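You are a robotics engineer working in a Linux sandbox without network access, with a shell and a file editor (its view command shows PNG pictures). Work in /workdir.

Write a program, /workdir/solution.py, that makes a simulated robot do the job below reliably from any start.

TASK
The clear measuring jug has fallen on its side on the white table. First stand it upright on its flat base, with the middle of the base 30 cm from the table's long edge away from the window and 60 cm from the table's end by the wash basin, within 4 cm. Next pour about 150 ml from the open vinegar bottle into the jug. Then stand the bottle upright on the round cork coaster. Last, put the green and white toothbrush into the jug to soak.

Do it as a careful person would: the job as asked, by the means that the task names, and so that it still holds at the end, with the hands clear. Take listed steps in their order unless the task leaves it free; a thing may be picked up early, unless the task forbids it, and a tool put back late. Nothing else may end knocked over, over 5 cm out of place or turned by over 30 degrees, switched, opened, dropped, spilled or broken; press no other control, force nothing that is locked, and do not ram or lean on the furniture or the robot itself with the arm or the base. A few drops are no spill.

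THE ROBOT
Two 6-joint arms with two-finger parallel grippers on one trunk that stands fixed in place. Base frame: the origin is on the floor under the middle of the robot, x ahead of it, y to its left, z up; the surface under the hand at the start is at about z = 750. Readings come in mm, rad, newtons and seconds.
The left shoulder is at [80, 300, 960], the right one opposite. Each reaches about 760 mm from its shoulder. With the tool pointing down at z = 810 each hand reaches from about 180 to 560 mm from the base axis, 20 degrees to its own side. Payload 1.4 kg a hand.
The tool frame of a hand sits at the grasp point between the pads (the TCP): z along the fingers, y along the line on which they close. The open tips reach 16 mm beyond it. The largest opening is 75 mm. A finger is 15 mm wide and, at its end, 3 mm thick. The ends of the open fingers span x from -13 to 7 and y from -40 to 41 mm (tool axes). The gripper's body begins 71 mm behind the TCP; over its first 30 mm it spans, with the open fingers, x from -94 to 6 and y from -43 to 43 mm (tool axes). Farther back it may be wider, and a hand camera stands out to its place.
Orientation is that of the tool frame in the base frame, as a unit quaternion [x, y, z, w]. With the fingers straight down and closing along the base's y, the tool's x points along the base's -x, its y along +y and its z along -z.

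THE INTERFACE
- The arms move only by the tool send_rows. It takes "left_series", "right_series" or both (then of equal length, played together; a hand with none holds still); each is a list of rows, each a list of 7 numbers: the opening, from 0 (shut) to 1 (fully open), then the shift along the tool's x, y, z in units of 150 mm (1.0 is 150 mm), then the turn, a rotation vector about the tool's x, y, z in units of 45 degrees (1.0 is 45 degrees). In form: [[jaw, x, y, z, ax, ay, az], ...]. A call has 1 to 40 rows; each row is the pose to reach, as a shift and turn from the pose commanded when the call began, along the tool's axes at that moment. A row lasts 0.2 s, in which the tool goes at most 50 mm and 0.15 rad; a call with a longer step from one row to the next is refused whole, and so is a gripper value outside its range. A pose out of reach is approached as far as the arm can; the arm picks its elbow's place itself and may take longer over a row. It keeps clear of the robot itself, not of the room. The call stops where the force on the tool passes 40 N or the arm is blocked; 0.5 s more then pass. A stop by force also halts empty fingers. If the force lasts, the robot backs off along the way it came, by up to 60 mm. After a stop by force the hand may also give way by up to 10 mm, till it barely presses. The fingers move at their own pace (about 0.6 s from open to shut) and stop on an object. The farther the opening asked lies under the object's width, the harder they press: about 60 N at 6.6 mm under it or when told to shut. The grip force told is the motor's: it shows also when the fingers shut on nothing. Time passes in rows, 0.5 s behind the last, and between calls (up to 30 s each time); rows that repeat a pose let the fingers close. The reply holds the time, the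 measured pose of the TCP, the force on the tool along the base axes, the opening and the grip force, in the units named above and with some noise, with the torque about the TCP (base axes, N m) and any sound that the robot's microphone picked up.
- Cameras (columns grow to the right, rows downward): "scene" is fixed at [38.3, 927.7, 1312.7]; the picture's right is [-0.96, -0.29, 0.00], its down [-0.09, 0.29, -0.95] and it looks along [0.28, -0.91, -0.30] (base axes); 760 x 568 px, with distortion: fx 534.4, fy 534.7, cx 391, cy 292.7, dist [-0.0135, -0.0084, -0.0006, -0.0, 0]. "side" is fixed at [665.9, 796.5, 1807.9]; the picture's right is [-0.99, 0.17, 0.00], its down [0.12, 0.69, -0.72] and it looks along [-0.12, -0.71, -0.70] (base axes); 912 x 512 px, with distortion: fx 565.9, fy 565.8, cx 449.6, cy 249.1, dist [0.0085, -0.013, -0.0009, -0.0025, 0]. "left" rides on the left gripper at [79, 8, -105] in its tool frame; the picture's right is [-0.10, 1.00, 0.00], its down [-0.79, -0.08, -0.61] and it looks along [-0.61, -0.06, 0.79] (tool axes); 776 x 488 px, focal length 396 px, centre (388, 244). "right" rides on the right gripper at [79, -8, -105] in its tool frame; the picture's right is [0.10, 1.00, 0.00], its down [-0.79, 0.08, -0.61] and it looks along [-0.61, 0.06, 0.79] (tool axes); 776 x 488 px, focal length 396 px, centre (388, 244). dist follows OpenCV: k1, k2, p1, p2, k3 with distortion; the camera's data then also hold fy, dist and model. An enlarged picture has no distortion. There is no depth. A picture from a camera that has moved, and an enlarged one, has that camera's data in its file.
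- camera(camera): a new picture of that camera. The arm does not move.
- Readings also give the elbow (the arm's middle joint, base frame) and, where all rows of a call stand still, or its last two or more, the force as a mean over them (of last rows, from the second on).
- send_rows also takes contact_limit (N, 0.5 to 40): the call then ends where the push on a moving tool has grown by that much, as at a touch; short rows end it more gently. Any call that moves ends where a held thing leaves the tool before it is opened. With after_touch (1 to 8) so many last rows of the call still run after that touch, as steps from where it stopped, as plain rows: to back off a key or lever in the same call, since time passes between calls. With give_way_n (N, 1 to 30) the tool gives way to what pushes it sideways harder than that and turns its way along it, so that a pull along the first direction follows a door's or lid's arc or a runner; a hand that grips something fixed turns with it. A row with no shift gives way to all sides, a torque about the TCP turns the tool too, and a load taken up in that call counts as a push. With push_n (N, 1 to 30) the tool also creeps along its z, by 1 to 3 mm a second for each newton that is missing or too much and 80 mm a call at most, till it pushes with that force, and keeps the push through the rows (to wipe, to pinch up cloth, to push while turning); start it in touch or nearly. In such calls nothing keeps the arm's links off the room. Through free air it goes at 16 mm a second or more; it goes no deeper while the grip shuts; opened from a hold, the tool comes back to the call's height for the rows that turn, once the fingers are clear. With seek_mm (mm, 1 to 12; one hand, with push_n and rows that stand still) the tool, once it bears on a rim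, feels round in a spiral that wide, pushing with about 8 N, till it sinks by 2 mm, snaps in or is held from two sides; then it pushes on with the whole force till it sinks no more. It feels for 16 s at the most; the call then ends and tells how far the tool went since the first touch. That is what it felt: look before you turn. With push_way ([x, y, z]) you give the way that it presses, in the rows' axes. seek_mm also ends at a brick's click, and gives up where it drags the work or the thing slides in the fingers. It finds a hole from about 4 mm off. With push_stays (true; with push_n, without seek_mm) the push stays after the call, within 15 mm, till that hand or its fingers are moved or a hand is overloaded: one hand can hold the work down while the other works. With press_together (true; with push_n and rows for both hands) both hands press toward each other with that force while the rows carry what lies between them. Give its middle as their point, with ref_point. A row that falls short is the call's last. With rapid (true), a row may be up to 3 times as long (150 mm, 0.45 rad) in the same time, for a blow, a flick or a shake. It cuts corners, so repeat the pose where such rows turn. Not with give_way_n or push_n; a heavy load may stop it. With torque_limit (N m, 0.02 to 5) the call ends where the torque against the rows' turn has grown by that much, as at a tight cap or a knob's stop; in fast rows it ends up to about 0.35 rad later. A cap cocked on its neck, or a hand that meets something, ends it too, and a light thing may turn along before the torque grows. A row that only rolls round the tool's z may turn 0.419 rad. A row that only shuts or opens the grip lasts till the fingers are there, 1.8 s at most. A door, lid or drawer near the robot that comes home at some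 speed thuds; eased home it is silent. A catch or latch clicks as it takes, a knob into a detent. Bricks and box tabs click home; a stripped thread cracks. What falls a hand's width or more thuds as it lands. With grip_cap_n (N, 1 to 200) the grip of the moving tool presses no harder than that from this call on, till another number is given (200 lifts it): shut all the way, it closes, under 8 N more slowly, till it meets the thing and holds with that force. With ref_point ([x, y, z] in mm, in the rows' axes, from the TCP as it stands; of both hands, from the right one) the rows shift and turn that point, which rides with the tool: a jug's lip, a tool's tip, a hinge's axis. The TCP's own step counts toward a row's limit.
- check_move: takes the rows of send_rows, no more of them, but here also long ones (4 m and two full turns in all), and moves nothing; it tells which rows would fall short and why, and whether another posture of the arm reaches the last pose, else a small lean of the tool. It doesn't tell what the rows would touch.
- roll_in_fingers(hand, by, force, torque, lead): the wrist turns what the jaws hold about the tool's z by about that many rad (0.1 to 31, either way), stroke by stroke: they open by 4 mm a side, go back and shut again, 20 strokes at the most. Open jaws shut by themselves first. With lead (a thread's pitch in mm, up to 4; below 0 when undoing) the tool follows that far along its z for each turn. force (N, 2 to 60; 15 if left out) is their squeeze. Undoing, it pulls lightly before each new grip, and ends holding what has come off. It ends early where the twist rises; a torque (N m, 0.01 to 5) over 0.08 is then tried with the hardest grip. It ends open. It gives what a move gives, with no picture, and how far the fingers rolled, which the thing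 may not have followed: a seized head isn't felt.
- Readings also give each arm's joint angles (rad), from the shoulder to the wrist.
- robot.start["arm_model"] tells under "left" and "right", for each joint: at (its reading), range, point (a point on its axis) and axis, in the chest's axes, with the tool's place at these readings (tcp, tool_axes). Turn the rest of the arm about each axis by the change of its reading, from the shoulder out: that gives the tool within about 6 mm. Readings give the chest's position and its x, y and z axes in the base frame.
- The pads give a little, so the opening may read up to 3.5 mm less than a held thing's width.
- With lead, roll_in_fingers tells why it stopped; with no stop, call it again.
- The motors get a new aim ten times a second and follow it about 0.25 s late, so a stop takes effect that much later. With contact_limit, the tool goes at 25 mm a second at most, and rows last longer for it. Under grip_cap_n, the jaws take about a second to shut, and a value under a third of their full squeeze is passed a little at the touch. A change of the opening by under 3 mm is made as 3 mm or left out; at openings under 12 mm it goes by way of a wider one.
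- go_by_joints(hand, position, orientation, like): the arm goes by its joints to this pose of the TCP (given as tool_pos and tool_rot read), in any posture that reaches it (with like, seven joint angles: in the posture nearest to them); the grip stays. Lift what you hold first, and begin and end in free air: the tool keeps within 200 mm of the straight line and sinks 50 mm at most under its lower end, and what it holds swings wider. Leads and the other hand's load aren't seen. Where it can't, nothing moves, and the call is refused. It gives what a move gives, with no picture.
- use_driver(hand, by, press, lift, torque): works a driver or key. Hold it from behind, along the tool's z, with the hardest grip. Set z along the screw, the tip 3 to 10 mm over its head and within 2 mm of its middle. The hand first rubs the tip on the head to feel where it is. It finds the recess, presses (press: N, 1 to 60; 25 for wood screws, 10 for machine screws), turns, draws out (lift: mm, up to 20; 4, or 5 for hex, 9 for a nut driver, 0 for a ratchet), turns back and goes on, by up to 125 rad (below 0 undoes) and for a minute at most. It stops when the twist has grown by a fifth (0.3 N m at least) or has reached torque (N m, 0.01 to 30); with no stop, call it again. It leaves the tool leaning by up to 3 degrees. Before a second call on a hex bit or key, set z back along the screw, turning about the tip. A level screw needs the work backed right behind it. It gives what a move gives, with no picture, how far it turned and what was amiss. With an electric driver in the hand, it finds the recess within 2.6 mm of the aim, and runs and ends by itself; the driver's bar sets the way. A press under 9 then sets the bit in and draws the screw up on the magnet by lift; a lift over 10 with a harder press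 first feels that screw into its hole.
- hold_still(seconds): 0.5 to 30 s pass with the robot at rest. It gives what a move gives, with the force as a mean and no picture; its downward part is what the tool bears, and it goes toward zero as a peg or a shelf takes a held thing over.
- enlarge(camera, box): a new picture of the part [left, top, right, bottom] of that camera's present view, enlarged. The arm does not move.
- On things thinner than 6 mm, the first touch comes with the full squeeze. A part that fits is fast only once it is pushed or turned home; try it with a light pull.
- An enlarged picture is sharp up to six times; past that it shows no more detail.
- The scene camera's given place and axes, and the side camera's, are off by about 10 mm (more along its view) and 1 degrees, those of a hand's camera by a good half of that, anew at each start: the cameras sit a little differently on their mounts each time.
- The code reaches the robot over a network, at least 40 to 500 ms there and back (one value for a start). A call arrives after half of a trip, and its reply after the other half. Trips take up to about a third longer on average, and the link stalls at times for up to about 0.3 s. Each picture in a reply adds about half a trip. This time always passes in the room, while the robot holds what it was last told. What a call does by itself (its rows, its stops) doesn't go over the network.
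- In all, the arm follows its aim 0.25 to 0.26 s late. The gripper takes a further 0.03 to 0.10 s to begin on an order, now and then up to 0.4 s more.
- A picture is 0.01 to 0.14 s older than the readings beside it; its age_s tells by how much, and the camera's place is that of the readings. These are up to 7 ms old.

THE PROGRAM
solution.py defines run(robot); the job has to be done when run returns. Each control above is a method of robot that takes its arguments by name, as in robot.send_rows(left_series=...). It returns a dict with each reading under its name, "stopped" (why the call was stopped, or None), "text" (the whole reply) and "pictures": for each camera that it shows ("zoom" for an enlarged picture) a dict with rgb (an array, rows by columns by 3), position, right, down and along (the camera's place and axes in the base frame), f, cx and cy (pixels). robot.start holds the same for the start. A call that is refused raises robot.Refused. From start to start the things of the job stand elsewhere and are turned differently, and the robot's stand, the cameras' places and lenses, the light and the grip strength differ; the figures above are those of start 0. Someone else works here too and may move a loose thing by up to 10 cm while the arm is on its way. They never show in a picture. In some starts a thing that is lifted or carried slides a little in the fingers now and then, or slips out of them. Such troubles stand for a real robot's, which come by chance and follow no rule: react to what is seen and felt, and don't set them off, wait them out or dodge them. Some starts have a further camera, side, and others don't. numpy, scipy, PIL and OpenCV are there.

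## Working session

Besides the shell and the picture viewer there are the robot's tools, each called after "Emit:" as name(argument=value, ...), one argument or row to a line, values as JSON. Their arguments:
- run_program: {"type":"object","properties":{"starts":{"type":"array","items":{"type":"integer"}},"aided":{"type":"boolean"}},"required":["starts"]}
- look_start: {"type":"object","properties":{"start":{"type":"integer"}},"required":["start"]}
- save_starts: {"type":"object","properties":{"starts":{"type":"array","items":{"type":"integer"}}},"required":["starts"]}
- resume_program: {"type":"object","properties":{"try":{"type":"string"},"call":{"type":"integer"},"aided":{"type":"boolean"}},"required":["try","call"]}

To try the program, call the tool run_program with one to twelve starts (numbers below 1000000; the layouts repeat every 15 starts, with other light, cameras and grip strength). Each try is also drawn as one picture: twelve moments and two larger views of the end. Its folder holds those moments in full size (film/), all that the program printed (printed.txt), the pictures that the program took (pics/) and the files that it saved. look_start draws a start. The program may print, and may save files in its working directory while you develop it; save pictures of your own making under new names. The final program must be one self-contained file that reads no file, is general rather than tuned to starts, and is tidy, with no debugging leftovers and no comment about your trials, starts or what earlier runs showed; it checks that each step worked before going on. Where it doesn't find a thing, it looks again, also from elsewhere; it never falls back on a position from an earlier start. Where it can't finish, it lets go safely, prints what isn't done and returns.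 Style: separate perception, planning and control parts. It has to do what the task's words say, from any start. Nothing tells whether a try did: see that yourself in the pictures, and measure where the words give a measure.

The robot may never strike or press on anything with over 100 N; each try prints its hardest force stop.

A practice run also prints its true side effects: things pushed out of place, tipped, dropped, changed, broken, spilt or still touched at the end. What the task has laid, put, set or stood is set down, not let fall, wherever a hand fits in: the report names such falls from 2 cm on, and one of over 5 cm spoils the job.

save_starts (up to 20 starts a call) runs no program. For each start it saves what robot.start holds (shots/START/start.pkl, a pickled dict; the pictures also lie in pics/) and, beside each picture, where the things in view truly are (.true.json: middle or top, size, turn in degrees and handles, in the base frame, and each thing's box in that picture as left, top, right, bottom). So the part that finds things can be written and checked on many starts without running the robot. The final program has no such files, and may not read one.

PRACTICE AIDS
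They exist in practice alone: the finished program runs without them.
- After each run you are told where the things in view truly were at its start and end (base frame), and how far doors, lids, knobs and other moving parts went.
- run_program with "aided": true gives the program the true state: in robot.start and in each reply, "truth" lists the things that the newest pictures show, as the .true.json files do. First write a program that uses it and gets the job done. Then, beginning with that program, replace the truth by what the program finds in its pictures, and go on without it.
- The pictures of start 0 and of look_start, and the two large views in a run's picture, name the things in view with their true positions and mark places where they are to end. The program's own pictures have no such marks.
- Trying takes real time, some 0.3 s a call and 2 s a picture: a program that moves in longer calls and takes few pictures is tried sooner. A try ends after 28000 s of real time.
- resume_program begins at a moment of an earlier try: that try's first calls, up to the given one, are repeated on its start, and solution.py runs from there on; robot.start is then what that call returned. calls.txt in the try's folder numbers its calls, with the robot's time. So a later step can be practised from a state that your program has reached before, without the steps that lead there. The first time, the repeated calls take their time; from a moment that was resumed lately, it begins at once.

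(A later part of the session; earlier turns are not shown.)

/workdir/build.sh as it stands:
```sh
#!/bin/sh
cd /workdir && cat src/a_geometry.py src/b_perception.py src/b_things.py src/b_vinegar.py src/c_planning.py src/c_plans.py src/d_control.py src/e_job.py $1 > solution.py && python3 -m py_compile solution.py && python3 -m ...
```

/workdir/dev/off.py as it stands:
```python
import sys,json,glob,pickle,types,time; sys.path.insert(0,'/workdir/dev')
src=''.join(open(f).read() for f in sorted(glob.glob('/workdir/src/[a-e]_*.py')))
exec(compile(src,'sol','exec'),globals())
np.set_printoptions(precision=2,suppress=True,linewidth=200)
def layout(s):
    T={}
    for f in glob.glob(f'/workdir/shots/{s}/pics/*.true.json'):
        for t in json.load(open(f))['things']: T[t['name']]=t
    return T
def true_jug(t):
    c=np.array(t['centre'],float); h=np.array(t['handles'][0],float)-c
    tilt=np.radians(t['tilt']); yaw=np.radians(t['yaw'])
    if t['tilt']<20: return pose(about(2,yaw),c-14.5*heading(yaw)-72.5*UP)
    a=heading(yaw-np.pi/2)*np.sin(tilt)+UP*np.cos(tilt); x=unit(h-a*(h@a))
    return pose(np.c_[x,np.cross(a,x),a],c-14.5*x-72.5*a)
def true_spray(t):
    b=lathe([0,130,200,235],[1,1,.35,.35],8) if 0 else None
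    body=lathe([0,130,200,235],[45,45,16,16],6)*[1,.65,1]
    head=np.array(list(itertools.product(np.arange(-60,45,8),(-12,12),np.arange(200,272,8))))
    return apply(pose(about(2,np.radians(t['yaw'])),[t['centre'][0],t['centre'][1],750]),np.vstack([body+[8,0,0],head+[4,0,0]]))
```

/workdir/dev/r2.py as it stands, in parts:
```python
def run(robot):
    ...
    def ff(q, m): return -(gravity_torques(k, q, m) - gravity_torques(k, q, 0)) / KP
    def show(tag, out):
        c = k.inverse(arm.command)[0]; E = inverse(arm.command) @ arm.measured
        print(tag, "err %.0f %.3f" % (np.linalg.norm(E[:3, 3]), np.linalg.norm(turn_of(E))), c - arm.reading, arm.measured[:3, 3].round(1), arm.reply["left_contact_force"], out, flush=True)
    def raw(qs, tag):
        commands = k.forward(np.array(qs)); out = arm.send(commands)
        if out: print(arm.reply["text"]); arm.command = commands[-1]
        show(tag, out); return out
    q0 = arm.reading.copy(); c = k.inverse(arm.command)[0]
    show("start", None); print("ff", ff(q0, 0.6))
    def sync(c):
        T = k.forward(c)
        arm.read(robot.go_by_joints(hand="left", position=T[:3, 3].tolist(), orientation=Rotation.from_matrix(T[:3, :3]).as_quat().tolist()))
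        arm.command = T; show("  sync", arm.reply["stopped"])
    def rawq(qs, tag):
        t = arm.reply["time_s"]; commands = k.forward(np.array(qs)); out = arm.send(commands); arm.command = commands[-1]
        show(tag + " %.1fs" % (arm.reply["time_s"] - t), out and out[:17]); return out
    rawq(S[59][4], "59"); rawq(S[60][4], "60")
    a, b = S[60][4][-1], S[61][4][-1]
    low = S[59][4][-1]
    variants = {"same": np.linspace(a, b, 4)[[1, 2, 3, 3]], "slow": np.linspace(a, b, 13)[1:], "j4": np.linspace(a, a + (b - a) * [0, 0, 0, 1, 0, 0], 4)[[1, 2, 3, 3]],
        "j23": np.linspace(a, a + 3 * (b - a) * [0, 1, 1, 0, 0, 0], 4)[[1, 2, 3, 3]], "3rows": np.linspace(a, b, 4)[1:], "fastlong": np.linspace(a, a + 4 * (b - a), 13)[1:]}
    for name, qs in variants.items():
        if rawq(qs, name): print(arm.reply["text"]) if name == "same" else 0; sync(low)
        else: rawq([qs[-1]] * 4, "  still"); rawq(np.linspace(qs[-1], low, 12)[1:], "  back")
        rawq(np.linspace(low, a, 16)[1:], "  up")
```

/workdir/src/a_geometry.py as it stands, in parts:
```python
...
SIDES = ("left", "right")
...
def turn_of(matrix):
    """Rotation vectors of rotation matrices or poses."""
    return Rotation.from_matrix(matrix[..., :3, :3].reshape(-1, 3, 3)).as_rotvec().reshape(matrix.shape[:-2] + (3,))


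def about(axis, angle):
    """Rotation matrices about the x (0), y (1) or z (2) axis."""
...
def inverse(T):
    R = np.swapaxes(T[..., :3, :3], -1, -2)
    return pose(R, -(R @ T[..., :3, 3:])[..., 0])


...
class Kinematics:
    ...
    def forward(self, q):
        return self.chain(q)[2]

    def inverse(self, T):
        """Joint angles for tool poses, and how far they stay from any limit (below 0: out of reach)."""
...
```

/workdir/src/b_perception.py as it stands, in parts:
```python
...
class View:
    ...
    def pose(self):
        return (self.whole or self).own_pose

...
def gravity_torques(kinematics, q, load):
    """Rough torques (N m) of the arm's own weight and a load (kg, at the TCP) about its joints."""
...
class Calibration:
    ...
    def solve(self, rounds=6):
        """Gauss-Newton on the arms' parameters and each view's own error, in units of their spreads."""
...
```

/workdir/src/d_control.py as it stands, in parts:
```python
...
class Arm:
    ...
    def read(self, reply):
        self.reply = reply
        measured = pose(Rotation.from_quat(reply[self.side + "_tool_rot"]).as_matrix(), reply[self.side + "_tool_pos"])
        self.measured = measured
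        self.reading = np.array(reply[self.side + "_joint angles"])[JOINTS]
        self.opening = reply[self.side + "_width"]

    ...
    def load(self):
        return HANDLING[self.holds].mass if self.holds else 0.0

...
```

Emit:
resume_program(
  try="009_start11",
  call=111,
)

```text
start 11: the program ran to its end; ended at 317 s after 23 calls; force stops 0; side effects: vinegar is still touched; picture: runs/012_start11/film.png
truly, at the start (base frame, mm): measuring jug middle [473.0, -83.0, 798.0], turned -81.0 degrees; white table top [770.0, -40.0, 750.0], turned -90.0 degrees; vinegar bottle middle [609.0, 269.0, 866.0], turned 9.0 degrees; coaster middle [554.0, 427.0, 753.0], turned 107.0 degrees; old toothbrush middle [428.0, -261.0, 758.0], turned -98.0 degrees; lid middle [461.0, 320.0, 759.0], turned -90.0 degrees; spray bottle trigger middle [611.0, -308.0, 975.0], turned to -0.0 degrees (shut 0.0, open 20.0); spray bottle middle [646.0, -320.0, 885.0], turned -20.0 degrees; blue cold water paddle middle [800.0, 398.0, 950.0], turned to -0.0 degrees (shut 0.0, open 20.0); dispenser plug middle [720.0, -575.0, 930.0], turned 180.0 degrees; bar of soap middle [699.0, -20.0, 765.0], turned -90.0 degrees
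truly, at the end (base frame, mm): measuring jug middle [566.0, 96.0, 822.0], turned -3.0 degrees; white table top [770.0, -40.0, 750.0], turned -90.0 degrees; vinegar bottle middle [576.0, 275.0, 869.0], turned 10.0 degrees; coaster middle [554.0, 427.0, 753.0], turned 107.0 degrees; old toothbrush middle [428.0, -261.0, 758.0], turned -98.0 degrees; lid middle [461.0, 320.0, 759.0], turned -90.0 degrees; blue cold water paddle middle [800.0, 398.0, 950.0], turned to -0.0 degrees (shut 0.0, open 20.0); drip tray grille middle [832.0, 452.0, 778.0], turned -92.0 degrees; drip tray middle [832.0, 452.0, 768.0], turned -92.0 degrees; red hot water paddle middle [804.0, 501.0, 950.0], turned to -0.0 degrees (shut 0.0, open 20.0); bar of soap middle [699.0, -20.0, 765.0], turned -90.0 degrees; grey and yellow cloth middle [923.0, 173.0, 761.0], its own corners [[841.0, 240.0, 753.0], [792.0, 245.0, 753.0], [900.0, 278.0, 753.0], [832.0, 205.0, 758.0]], 32% lying open; spray bottle trigger middle [611.0, -308.0, 975.0], turned to -0.0 degrees (shut 0.0, open 20.0); water dispenser middle [940.0, 447.0, 942.0], turned -92.0 degrees; dry dropping middle [827.0, 520.0, 1135.0], turned -39.0 degrees
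truly, parts that move: spray bottle trigger turns from 0 (shut) to 20 (open) degrees: -0 at the start, -0 to -0 on the way, -0 at the end; blue cold water paddle turns from 0 (shut) to 20 (open) degrees: -0 at the start, -0 to -0 on the way, -0 at the end; red hot water paddle turns from 0 (shut) to 20 (open) degrees: -0 at the start, -0 to -0 on the way, -0 at the end
l's z of: [2.094, -1.92]
chest position: [0.3, 0.0, 959.9]
chest axes: [[1.0, 0.0, -0.0001], [0.0, 1.0, -0.0001], [0.0001, 0.0001, 1.0]]
stops so far: 1
stopped in row 4 (left hand): the arm was blocked; the commanded pose is now the measured one
  sync err 56 0.174 [-0.002 -0.027 -0.029 -0.12   0.002  0.001] [591.1 273.2 876.4] [-3.6, -0.8, -5.1] None
  up 3.8s err 79 0.225 [-0.    -0.059 -0.034 -0.131  0.006 -0.001] [606.1 272.2 905.8] [-0.6, -0.6, -9.9] None
slow 3.1s err 82 0.235 [-0.002 -0.059 -0.038 -0.139  0.    -0.005] [613.4 273.1 921.9] [0.0, -0.6, -9.6] None
  still 1.5s err 82 0.233 [-0.002 -0.059 -0.038 -0.139  0.    -0.005] [613.5 273.1 922.2] [0.3, 0.2, -9.3] None
  back 3.1s err 50 0.156 [ 0.002 -0.025 -0.023 -0.108  0.002  0.001] [594.6 274.3 881.6] [-4.0, -0.5, -4.9] None
  up 3.7s err 79 0.225 [-0.    -0.057 -0.038 -0.127  0.002 -0.001] [605.4 272.6 905.6] [0.7, -0.4, -10.6] None
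j4 1.5s err 79 0.224 [-0.    -0.055 -0.036 -0.132  0.    -0.001] [611.9 273.  917.9] [0.3, 0.0, -7.1] None
  still 1.6s err 78 0.224 [-0.    -0.055 -0.036 -0.132  0.    -0.001] [611.9 273.  918.1] [1.1, 0.0, -8.1] None
  back 2.9s err 50 0.157 [ 0.002 -0.027 -0.023 -0.108  0.004  0.001] [594.9 273.8 881.4] [-0.3, 0.1, -7.0] None
  up 3.7s err 79 0.225 [ 0.002 -0.055 -0.04  -0.131  0.004  0.001] [604.7 273.6 905.7] [-3.0, -0.3, -7.8] None
j23 1.6s err 79 0.224 [ 0.002 -0.054 -0.041 -0.131  0.004 -0.001] [612.8 273.1 927.6] [0.0, 0.0, -9.5] None
  still 1.5s err 79 0.222 [ 0.002 -0.053 -0.039 -0.131  0.004 -0.001] [612.9 273.1 927.9] [0.0, -0.7, -8.4] None
  back 3.0s err 51 0.157 [ 0.003 -0.029 -0.023 -0.104  0.004  0.001] [595.  274.6 880.5] [-0.3, -0.6, -2.3] None
  up 3.7s err 77 0.218 [-0.    -0.057 -0.036 -0.124  0.004 -0.001] [606.2 272.7 907. ] [-1.4, 0.3, -9.4] None
3rows 1.9s err 135 0.400 [-0.002 -0.087 -0.063 -0.251  0.002  0.   ] [589.9 274.1 873.9] [0.4, 0.5, -3.1] stopped in row 3 
  sync err 58 0.182 [-0.    -0.029 -0.029 -0.125  0.002  0.002] [590.4 273.7 874.6] [-2.3, -0.5, -4.0] None
  up 3.8s err 79 0.225 [-0.    -0.059 -0.038 -0.127  0.004 -0.001] [605.6 272.9 905.1] [5.0, -0.6, -10.4] None
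fastlong 3.6s err 147 0.434 [-0.    -0.09  -0.068 -0.277  0.004 -0.003] [615.1 276.7 919.4] [0.7, -0.7, -3.8] stopped in row 12
  sync err 51 0.163 [ 0.003 -0.029 -0.018 -0.115  0.002 -0.001] [594.7 274.8 880.5] [-0.5, 0.9, -3.7] None
  up 4.3s err 116 0.345 [ 0.002 -0.08  -0.05  -0.216  0.002  0.001] [588.6 274.8 872.2] [0.2, -0.6, -2.3] stopped in row 15
```

```bash
cd /workdir; head -c 3500 runs/012_start11/printed.txt | cut -c1-200
```

```text
start err 2 0.006 [-0.001  0.003 -0.004  0.004  0.002  0.003] [615.3 271.3 868. ] [-1.7, 0.4, 0.9] None
ff [-0.    -0.039 -0.028 -0.129 -0.     0.001]
59 2.9s err 60 0.158 [-0.002 -0.048 -0.037 -0.073  0.    -0.001] [593.1 272.8 871.5] [0.3, -0.2, -11.2] None
60 1.5s err 79 0.219 [-0.004 -0.055 -0.048 -0.117  0.    -0.001] [604.3 271.3 905.7] [0.7, -0.4, -10.2] None
same 2.1s err 134 0.400 [-0.004 -0.085 -0.063 -0.253  0.    -0.001] [589.6 272.7 874.7] [1.2, -0.9, -2.5] stopped in row 4 
time_s: 265.4
left_tool_pos: [589.6, 272.7, 874.7]
left_tool_rot: [0.008, 0.849, -0.021, 0.528]
left_contact_force: [1.2, -0.9, -2.5]
left_moment: [-0.02, -0.25, -0.02]
left_width: 62.5
left_grasp_force: 54.5
left_joint angles: [0.049, 0.508, 0.0, 2.046, -0.525, 1.573, 0.031]
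left_elbow: [208.0, 293.1, 1191.0]
right_tool_pos: [321.3, -307.8, 1194.2]
right_tool_rot: [0.016, 0.921, -0.009, 0.39]
right_contact_force: [-0.2, 0.8, -0.1]
right_moment: [0.0, -0.01, 0.01]
right_width: 74.8
right_grasp_force: 0.0
right_joint angles: [-0.023, -0.295, 0.0, 1.309, 1.326, 1.585, 0.009]
right_elbow: [3.0, -299.0, 1213.0]
left joints allow a turn about the tool's z of: [2.094, -1.92]
chest position: [0.3, 0.0, 959.9]
chest axes: [[1.0, 0.0, -0.0001], [0.0, 1.0, -0.0001], [0.0001, 0.0001, 1.0]]
stops so far: 1
stopped in row 4 (left hand): the arm was blocked; the commanded pose is now the measured one
  sync err 56 0.174 [-0.002 -0.027 -0.029 -0.12   0.002  0.001] [591.1 273.2 876.4] [-3.6, -0.8, -5.1] None
  up 3.8s err 79 0.225 [-0.    -0.059 -0.034 -0.131  0.006 -0.001] [606.1 272.2 905.8] [-0.6, -0.6, -9.9] None
slow 3.1s err 82 0.235 [-0.002 -0.059 -0.038 -0.139  0.    -0.005] [613.4 273.1 921.9] [0.0, -0.6, -9.6] None
  still 1.5s err 82 0.233 [-0.002 -0.059 -0.038 -0.139  0.    -0.005] [613.5 273.1 922.2] [0.3, 0.2, -9.3] None
  back 3.1s err 50 0.156 [ 0.002 -0.025 -0.023 -0.108  0.002  0.001] [594.6 274.3 881.6] [-4.0, -0.5, -4.9] None
  up 3.7s err 79 0.225 [-0.    -0.057 -0.038 -0.127  0.002 -0.001] [605.4 272.6 905.6] [0.7, -0.4, -10.6] None
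j4 1.5s err 79 0.224 [-0.    -0.055 -0.036 -0.132  0.    -0.001] [611.9 273.  917.9] [0.3, 0.0, -7.1] None
  still 1.6s err 78 0.224 [-0.    -0.055 -0.036 -0.132  0.    -0.001] [611.9 273.  918.1] [1.1, 0.0, -8.1] None
  back 2.9s err 50 0.157 [ 0.002 -0.027 -0.023 -0.108  0.004  0.001] [594.9 273.8 881.4] [-0.3, 0.1, -7.0] None
  up 3.7s err 79 0.225 [ 0.002 -0.055 -0.04  -0.131  0.004  0.001] [604.7 273.6 905.7] [-3.0, -0.3, -7.8] None
j23 1.6s err 79 0.224 [ 0.002 -0.054 -0.041 -0.131  0.004 -0.001] [612.8 273.1 927.6] [0.0, 0.0, -9.5] None
  still 1.5s err 79 0.222 [ 0.002 -0.053 -0.039 -0.131  0.004 -0.001] [612.9 273.1 927.9] [0.0, -0.7, -8.4] None
  back 3.0s err 51 0.157 [ 0.003 -0.029 -0.023 -0.104  0.004  0.001] [595.  274.6 880.5] [-0.3, -0.6, -2.3] None
  up 3.7s err 77 0.218 [-0.    -0.057 -0.036 -0.124  0.004 -0.001] [606.2 272.7 907. ] [-1.4, 0.3, -9.4] None
3rows 1.9s err 135 0.400 [-0.002 -0.087 -0.063 -0.251  0.002  0.   ] [589.9 274.1 873.9] [0.4, 0.5, -3.1] stopped in row 3 
  sync err 58 0.182 [-0.    -0.029 -0.029 -0.125  0.002  0.002] [590.4 273.7 874.6] [-2.3, -0.5, -4.0] None
  up 3.8s err 79 0.225 [-0.    -0.059 -0.038 -0.127  0.004 -0.001] [605.6 272.9 905.1] [5.0, -0.6, -10.4] None
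fastlong 3.6s err 147 0.434 [-0.    -0.09  -0.068 -0.277  0.004 -0.003] [615.1 276.7 919.4] [0.7, -0.7, -3.8] stopped in row 12
  sync err 51 0.163 [ 0.003 -0.029 -0.018 -0.115  0.002 -0.001] [594.7 274.8 880.5] [
```

```bash
cd /workdir && python3 - <<'EOF'
s=open('dev/r2.py').read()
s=s[:s.index('    rawq(S[59][4], "59")')]+'''    rawq(S[59][4], "59"); rawq(S[60][4], "60")
    c = S[60][4][-1]; T0 = k.forward(q0); print("dip", np.degrees(np.arcsin(-T0[2, 2])))
    def cmd(x, y, z, up, yaw=0):
        q, sl = k.inverse(pose(about(2, yaw) @ about(1, -np.radians(up)) @ T0[:3, :3], [x, y, z])); assert sl > 0, (x, y, z)
        return q + ff(q, 0.58)
    def goto(c2, n, tag):
        nonlocal c
        out = rawq(np.linspace(c, c2, n + 1)[1:], tag); c = c2
        if out: sync(c2)
        return out
    goto(cmd(560, 270, 1000, 0), 16, "to"); goto(cmd(480, 270, 1040, 0), 16, "near")
    for up in (0, 8, 16, 24):
        goto(cmd(480, 270, 1020, up - 8), 10, " prep"); goto(cmd(480, 270, 1050, up), 5, f"near up {up}")
    for x in (560, 620, 660, 700, 730):
        goto(cmd(x + 8, 250, 1030, 0), 14, " prep"); goto(cmd(x, 250, 1060, 0), 5, f"far {x}")
'''
s=s.replace('show("start", None); print("ff", ff(q0, 0.6))','')
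s=s.replace('''print(tag, "err %.0f %.3f" % (np.linalg.norm(E[:3, 3]), np.linalg.norm(turn_of(E))), c - arm.reading, arm.measured[:3, 3].round(1), arm.reply["left_contact_force"], out, flush=True)''','''if out or tag[0] != " ": print(tag, "err %.0f %.3f" % (np.linalg.norm(E[:3, 3]), np.linalg.norm(turn_of(E))), (c - arm.reading)[1:4], arm.measured[[0, 2], 3].round(), arm.reply["left_contact_force"][2], out, flush=True)''')
open('dev/r2.py','w').write(s)
EOF
./build.sh "dev/harness.py dev/r2.py"
```

```text
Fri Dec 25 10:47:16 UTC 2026
```

Emit:
resume_program(
  try="009_start11",
  call=111,
)

```text
start 11: the program ran to its end; ended at 316 s after 22 calls; force stops 0; side effects: vinegar is still touched; picture: runs/013_start11/film.png
truly, at the start (base frame, mm): measuring jug middle [473.0, -83.0, 798.0], turned -81.0 degrees; white table top [770.0, -40.0, 750.0], turned -90.0 degrees; vinegar bottle middle [609.0, 269.0, 866.0], turned 9.0 degrees; coaster middle [554.0, 427.0, 753.0], turned 107.0 degrees; old toothbrush middle [428.0, -261.0, 758.0], turned -98.0 degrees; lid middle [461.0, 320.0, 759.0], turned -90.0 degrees; spray bottle trigger middle [611.0, -308.0, 975.0], turned to -0.0 degrees (shut 0.0, open 20.0); spray bottle middle [646.0, -320.0, 885.0], turned -20.0 degrees; blue cold water paddle middle [800.0, 398.0, 950.0], turned to -0.0 degrees (shut 0.0, open 20.0); dispenser plug middle [720.0, -575.0, 930.0], turned 180.0 degrees; bar of soap middle [699.0, -20.0, 765.0], turned -90.0 degrees
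truly, at the end (base frame, mm): measuring jug middle [566.0, 96.0, 822.0], turned -3.0 degrees; white table top [770.0, -40.0, 750.0], turned -90.0 degrees; vinegar bottle middle [712.0, 244.0, 948.0], turned 10.0 degrees; coaster middle [554.0, 427.0, 753.0], turned 107.0 degrees; old toothbrush middle [428.0, -261.0, 758.0], turned -98.0 degrees; blue cold water paddle middle [800.0, 398.0, 950.0], turned to -0.0 degrees (shut 0.0, open 20.0); red hot water paddle middle [804.0, 501.0, 950.0], turned to -0.0 degrees (shut 0.0, open 20.0); grey and yellow cloth middle [923.0, 173.0, 761.0], its own corners [[841.0, 240.0, 753.0], [792.0, 245.0, 753.0], [900.0, 278.0, 753.0], [832.0, 205.0, 758.0]], 32% lying open; drip tray grille middle [832.0, 452.0, 778.0], turned -92.0 degrees; drip tray middle [832.0, 452.0, 768.0], turned -92.0 degrees; water dispenser middle [940.0, 447.0, 942.0], turned -92.0 degrees; bar of soap middle [699.0, -20.0, 765.0], turned -90.0 degrees; lid middle [461.0, 320.0, 759.0], turned -90.0 degrees; dry dropping middle [827.0, 520.0, 1135.0], turned -39.0 degrees; bottle seat middle [963.0, 446.0, 1103.0], turned -92.0 degrees; spray bottle trigger middle [611.0, -308.0, 975.0], turned to -0.0 degrees (shut 0.0, open 20.0)
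truly, parts that move: spray bottle trigger turns from 0 (shut) to 20 (open) degrees: -0 at the start, -0 to -0 on the way, -0 at the end; blue cold water paddle turns from 0 (shut) to 20 (open) degrees: -0 at the start, -0 to -0 on the way, -0 at the end; red hot water paddle turns from 0 (shut) to 20 (open) degrees: -0 at the start, -0 to -0 on the way, -0 at the end
59 2.8s err 60 0.158 [-0.05  -0.036 -0.075] [593. 872.] -11.1 None
60 2.0s err 120 0.354 [-0.076 -0.062 -0.214] [585. 869.] -4.2 stopped in row 4 
dip 15.366900291123086
to 4.0s err 121 0.389 [-0.125 -0.001 -0.263] [551. 941.] -6.5 None
near 3.9s err 97 0.377 [-0.136  0.05  -0.294] [482. 999.] -5.0 None
near up 0 1.8s err 100 0.399 [-0.147  0.06  -0.313] [ 482. 1006.] -6.4 None
near up 8 1.7s err 106 0.414 [-0.119  0.045 -0.341] [ 480. 1003.] -3.4 None
near up 16 1.8s err 107 0.428 [-0.075  0.032 -0.384] [ 479. 1003.] -7.3 None
near up 24 1.8s err 105 0.423 [-0.023  0.007 -0.408] [ 478. 1004.] -3.1 None
far 560 1.9s err 132 0.409 [-0.163  0.009 -0.259] [559. 990.] -10.9 None
far 620 1.8s err 152 0.418 [-0.172 -0.015 -0.233] [617. 974.] -10.4 None
far 660 1.9s err 164 0.419 [-0.18  -0.023 -0.216] [657. 965.] -9.4 None
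far 700 1.7s err 172 0.418 [-0.179 -0.029 -0.207] [696. 960.] -9.6 None
far 730 1.7s err 179 0.413 [-0.171 -0.052 -0.191] [725. 957.] -9.1 None
```

```bash
cd /workdir && cat > dev/s2.py <<'EOF'
exec(open('/workdir/dev/t3.py').read().split("if __name__")[0])
np.set_printoptions(precision=3)
S=pickle.load(open('runs/009_start11/sends.pkl','rb')); k=cal.kinematics['left']
KP = np.array([80, 80, 80, 10, 10, 10.0])
def ff(q, m): return -(gravity_torques(k, q, m) - gravity_torques(k, q, 0)) / KP
T0=k.forward(S[58][5]); c60=S[60][4][-1]; off=k.forward(c60-[-0.004,-0.055,-0.048,-0.117,0,0])@inverse(k.forward(c60))
def cmd(x, y, z, up):
    q, sl = k.inverse(pose(about(1, -np.radians(up)) @ T0[:3, :3], [x, y, z])); return q + ff(q, 0.58)
rows=[((560,270,1000,0),[-0.125,-0.001,-0.263]),((480,270,1050,0),[-0.147,0.06,-0.313]),((480,270,1050,8),[-0.119,0.045,-0.341]),((480,270,1050,16),[-0.075,0.032,-0.384]),((480,270,1050,24),[-0.023,0.007,-0.408]),
((560,250,1060,0),[-0.163,0.009,-0.259]),((620,250,1060,0),[-0.172,-0.015,-0.233]),((660,250,1060,0),[-0.18,-0.023,-0.216]),((700,250,1060,0),[-0.179,-0.029,-0.207]),((730,250,1060,0),[-0.171,-0.052,-0.191])]
for a,e in rows:
    c=cmd(*a); q=c-np.r_[0,e,0,0]; real=off@k.forward(c); E=inverse(real)@k.forward(q)
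    print(a,'%.0f %.3f'%(np.linalg.norm(E[:3,3]),np.linalg.norm(turn_of(E))),k.inverse(real)[0]-q, ff(q,0.58)[1:4])
EOF
python3 dev/s2.py
```

```text
(560, 270, 1000, 0) 55 0.169 [ 0.004 -0.051 -0.017 -0.101 -0.001  0.003] [-0.034 -0.029 -0.111]
(480, 270, 1050, 0) 54 0.180 [ 0.001 -0.045 -0.022 -0.113 -0.004  0.006] [-0.029 -0.031 -0.11 ]
(480, 270, 1050, 8) 59 0.195 [ 0.002 -0.045 -0.025 -0.124 -0.003  0.008] [-0.029 -0.032 -0.12 ]
(480, 270, 1050, 16) 61 0.207 [ 0.002 -0.038 -0.022 -0.147 -0.001  0.008] [-0.028 -0.032 -0.128]
(480, 270, 1050, 24) 59 0.204 [ 0.003 -0.03  -0.023 -0.151  0.001  0.009] [-0.028 -0.031 -0.134]
(560, 250, 1060, 0) 68 0.194 [-0.    -0.052 -0.044 -0.096 -0.007  0.014] [-0.034 -0.031 -0.109]
(620, 250, 1060, 0) 75 0.201 [ 0.001 -0.057 -0.048 -0.095 -0.005  0.011] [-0.038 -0.031 -0.109]
(660, 250, 1060, 0) 77 0.199 [ 0.002 -0.062 -0.044 -0.093 -0.004  0.009] [-0.041 -0.031 -0.109]
(700, 250, 1060, 0) 76 0.195 [ 0.002 -0.059 -0.037 -0.099 -0.003  0.008] [-0.044 -0.031 -0.11 ]
(730, 250, 1060, 0) 77 0.194 [ 0.003 -0.052 -0.047 -0.095 -0.003  0.007] [-0.046 -0.032 -0.11 ]
```

```bash
cd /workdir && python3 - <<'EOF'
import json,glob
for s in (0,1):
    for f in glob.glob(f'shots/{s}/pics/*.true.json')[:1]:
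        d=json.load(open(f)); print(d.keys())
        for t in d['things']:
            if 'vinegar' in t['name'] or 'jug' in t['name']: print(t)
EOF
ls shots/0/pics; ls runs/009_start2/pics | tail -5; ls runs/009_start2/film
```

```text
dict_keys(['time_s', 'things'])
{'name': 'measuring jug', 'centre': [423.0, -133.0, 798.0], 'size': [173.0, 120.0, 145.0], 'yaw': -81.0, 'tilt': 86, 'foot_top_z': [701.0, 896.0], 'handles': [[428.0, -206.0, 763.0]], 'box': [449, 242, 522, 303]}
{'name': 'vinegar bottle', 'centre': [300.0, 162.0, 866.0], 'size': [66.0, 66.0, 233.0], 'yaw': -118.0, 'tilt': 0, 'foot_top_z': [750.0, 983.0], 'box': [551, 329, 590, 388]}
dict_keys(['time_s', 'things'])
{'name': 'measuring jug', 'centre': [466.0, -180.0, 803.0], 'size': [173.0, 120.0, 145.0], 'yaw': -88.0, 'tilt': 81, 'foot_top_z': [699.0, 907.0], 'handles': [[461.0, -251.0, 766.0]], 'box': [432, 237, 486, 276]}
{'name': 'vinegar bottle', 'centre': [405.0, 126.0, 866.0], 'size': [66.0, 66.0, 233.0], 'yaw': 117.0, 'tilt': 0, 'foot_top_z': [750.0, 983.0], 'box': [461, 310, 486, 369]}
000_left.json
000_left.png
000_left.true.json
000_right.json
000_right.png
000_right.true.json
000_scene.json
000_scene.png
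000_scene.true.json
000_side.json
000_side.png
000_side.true.json
208_right.png
209_zoom.json
209_zoom.png
211_zoom.json
211_zoom.png
00_0s.png
01_18s.png
02_41s.png
03_60s.png
04_79s.png
05_96s.png
06_149s.png
07_183s.png
08_222s.png
09_269s.png
10_318s.png
11_364s.png
```

```bash
cd /workdir && python3 - <<'EOF'
import json,glob,cv2,numpy as np
tiles=[]
for s in range(20):
    f=f'shots/{s}/pics/000_scene'
    d=json.load(open(f+'.true.json')); t=[t for t in d['things'] if 'vinegar' in t['name']]
    im=cv2.imread(f+'.png')
    if not t: tiles.append(np.zeros((330,180,3),np.uint8)); continue
    l,tp,r,b=t[0]['box']; cx,cy=(l+r)//2,(tp+b)//2; h=int((b-tp)*0.6); w=int(h*0.545)
    im=cv2.copyMakeBorder(im,200,200,200,200,0); c=cv2.resize(im[cy-h+200:cy+h+200,cx-w+200:cx+w+200],(180,330),interpolation=cv2.INTER_CUBIC)
    cv2.putText(c,str(s),(3,20),0,0.7,(0,0,255),2); tiles.append(c)
cv2.imwrite('view/a.png',np.vstack([np.hstack(tiles[:10]),np.hstack(tiles[10:])]))
EOF
```

```text
(no output)
```

View /workdir/view/a.png

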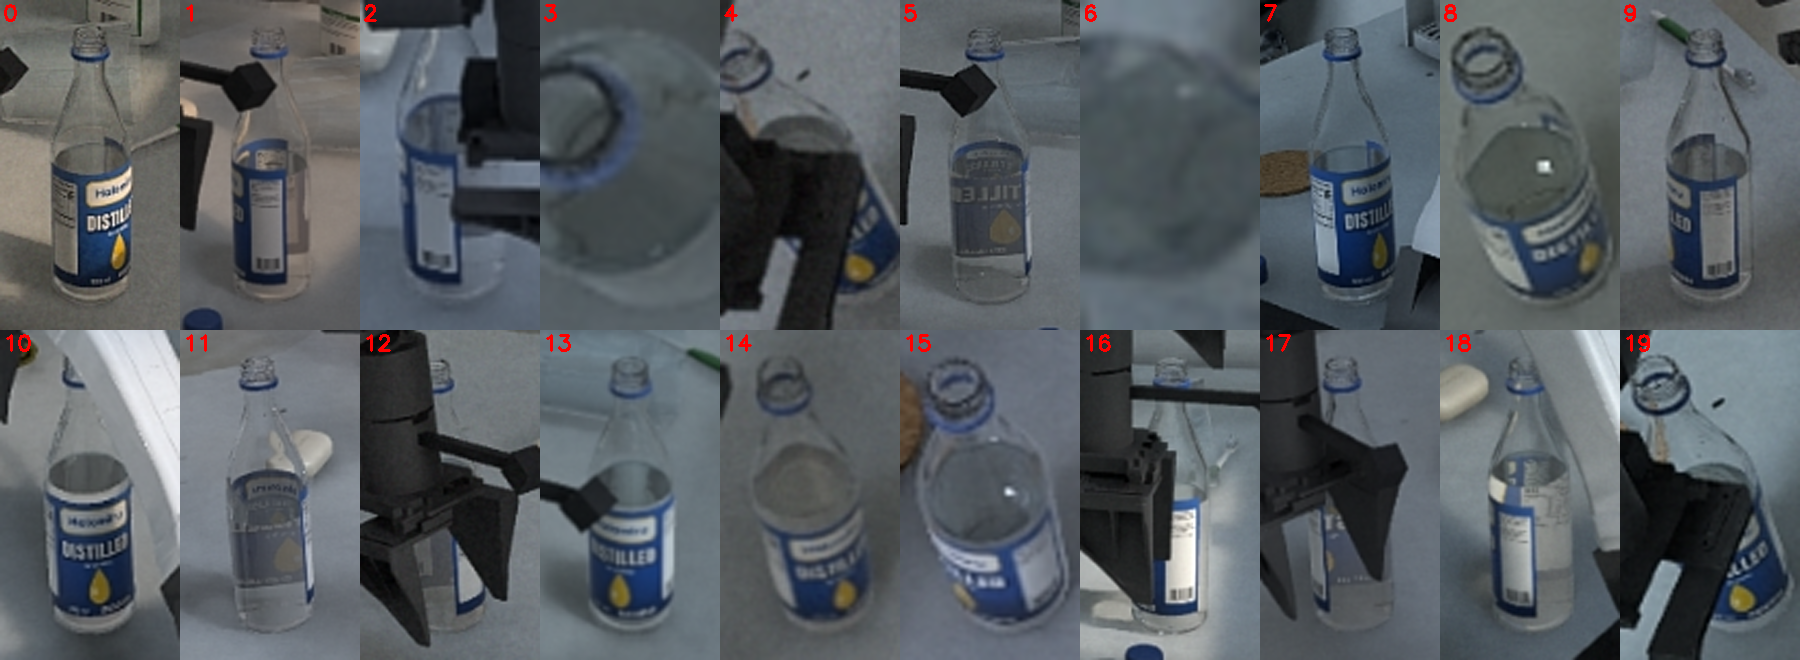

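```bash
cd /workdir && cat > dev/s3.py <<'EOF'
exec(open('/workdir/dev/t3.py').read().split("if __name__")[0])
np.set_printoptions(precision=4)
for run in ['009_start11','009_start2','009_start4']:
  S=pickle.load(open(f'runs/{run}/sends.pkl','rb'))
  for sd in SIDES:
    k=cal.kinematics[sd]; rows=[[] for j in range(6)]
    for side,load,q0,c0,C,q1,out,F,M in S:
        if out: break
        if side!=sd or len(C)<8 or 0<load<0.5: continue
        if load>0.5 and len(C)==9 and run=='009_start11': continue
        own=gravity_torques(k,q1,0); L=gravity_torques(k,q1,0.58 if load else 0)-own
        for j in range(6):
            d=C[-1,j]-C[-5,j]
            if abs(q1[j]-q0[j])>0.02 and np.sign(q1[j]-q0[j])==np.sign(d) and abs(d)>0.003: rows[j].append([np.sign(d),np.sign(d)*abs(own[j]+L[j]),own[j],L[j],C[-1,j]-q1[j]])
    print(run,sd)
    for j in range(6):
        R=np.array(rows[j]); 
        if len(R)<5: continue
        A=R[:,:4]; lam=np.diag([0.01,0.3 if j<3 else 0.03,0.3 if j<3 else 0.03,0.01]); x=np.linalg.solve(A.T@A+lam**2,A.T@R[:,4]); print('  j',j,len(R),x,'rms %.4f'%np.std(R[:,4]-A@x),'|tau| %.2f'%np.abs(R[:,1]).mean(), 'fr %.4f'%np.mean(x[0]+x[1]*np.abs(R[:,1])))
EOF
python3 dev/s3.py
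```

```text
009_start11 left
  j 0 11 [0.0032 0.     0.     0.    ] rms 0.0024 |tau| 0.00 fr 0.0032
  j 1 13 [ 0.0011  0.0013 -0.0003  0.    ] rms 0.0034 |tau| 4.85 fr 0.0075
  j 2 15 [ 0.0121 -0.0014 -0.0003  0.    ] rms 0.0027 |tau| 4.49 fr 0.0060
  j 3 14 [-0.0009  0.0075 -0.0008  0.    ] rms 0.0028 |tau| 0.67 fr 0.0042
  j 4 12 [ 0.0046  0.0013 -0.0213  0.    ] rms 0.0035 |tau| 0.14 fr 0.0048
  j 5 10 [ 0.0053 -0.0023  0.0419  0.    ] rms 0.0037 |tau| 0.01 fr 0.0053
009_start11 right
  j 0 9 [0.0038 0.     0.     0.    ] rms 0.0020 |tau| 0.00 fr 0.0038
  j 1 9 [-0.0053  0.0037 -0.0014  0.    ] rms 0.0015 |tau| 2.89 fr 0.0053
  j 2 10 [ 0.0465 -0.009   0.0003  0.    ] rms 0.0034 |tau| 4.59 fr 0.0052
  j 3 11 [-0.0006  0.0079  0.0027  0.    ] rms 0.0038 |tau| 0.59 fr 0.0041
  j 4 9 [ 0.0053 -0.0052 -0.011   0.    ] rms 0.0028 |tau| 0.13 fr 0.0046
  j 5 8 [ 0.0019  0.0263 -0.0381  0.    ] rms 0.0025 |tau| 0.01 fr 0.0022
009_start2 left
  j 0 17 [0.002 0.    0.    0.   ] rms 0.0032 |tau| 0.00 fr 0.0020
  j 1 19 [ 0.0008  0.0011 -0.0001 -0.015 ] rms 0.0025 |tau| 5.73 fr 0.0069
  j 2 20 [-0.0076  0.0026 -0.0006 -0.0171] rms 0.0058 |tau| 4.91 fr 0.0050
  j 3 18 [ 0.0006  0.007   0.0045 -0.106 ] rms 0.0046 |tau| 0.87 fr 0.0068
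  j 4 19 [ 0.0085 -0.003   0.0058 -0.134 ] rms 0.0055 |tau| 0.14 fr 0.0080
  j 5 17 [ 0.0036  0.0478 -0.0782 -0.1373] rms 0.0027 |tau| 0.04 fr 0.0056
009_start2 right
  j 0 10 [0.0034 0.     0.     0.    ] rms 0.0038 |tau| 0.00 fr 0.0034
  j 1 10 [-0.0022  0.0028 -0.0012  0.    ] rms 0.0013 |tau| 3.06 fr 0.0064
  j 2 11 [ 0.0294 -0.0051  0.0007  0.    ] rms 0.0040 |tau| 4.52 fr 0.0064
  j 3 11 [ 0.0007  0.0061 -0.0036  0.    ] rms 0.0054 |tau| 0.63 fr 0.0046
  j 4 10 [-0.0016  0.0501  0.0122  0.    ] rms 0.0016 |tau| 0.15 fr 0.0059
  j 5 10 [ 0.0084 -0.0243  0.0238  0.    ] rms 0.0029 |tau| 0.02 fr 0.0080
009_start4 left
  j 0 9 [0.0046 0.     0.     0.    ] rms 0.0042 |tau| 0.00 fr 0.0046
  j 1 10 [-0.004   0.0027  0.0003  0.    ] rms 0.0028 |tau| 2.78 fr 0.0034
  j 2 11 [ 0.0497 -0.009  -0.0008  0.    ] rms 0.0028 |tau| 4.55 fr 0.0087
  j 3 9 [ 0.0086 -0.0059 -0.0008  0.    ] rms 0.0020 |tau| 0.49 fr 0.0058
  j 4 9 [0.0079 0.0223 0.0232 0.    ] rms 0.0043 |tau| 0.16 fr 0.0116
  j 5 9 [ 0.0014  0.0551 -0.1205  0.    ] rms 0.0041 |tau| 0.01 fr 0.0021
009_start4 right
  j 0 7 [0.002 0.    0.    0.   ] rms 0.0022 |tau| 0.00 fr 0.0020
  j 1 7 [ 0.0006  0.003  -0.0012  0.    ] rms 0.0026 |tau| 2.21 fr 0.0071
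  j 2 8 [ 0.0077  0.0001 -0.0006  0.    ] rms 0.0044 |tau| 4.59 fr 0.0079
  j 3 9 [0.0019 0.0033 0.0033 0.    ] rms 0.0040 |tau| 0.55 fr 0.0038
  j 4 7 [ 0.0023  0.0156 -0.0141  0.    ] rms 0.0009 |tau| 0.16 fr 0.0048
  j 5 7 [ 0.0051 -0.0479  0.0478  0.    ] rms 0.0043 |tau| 0.01 fr 0.0044
```

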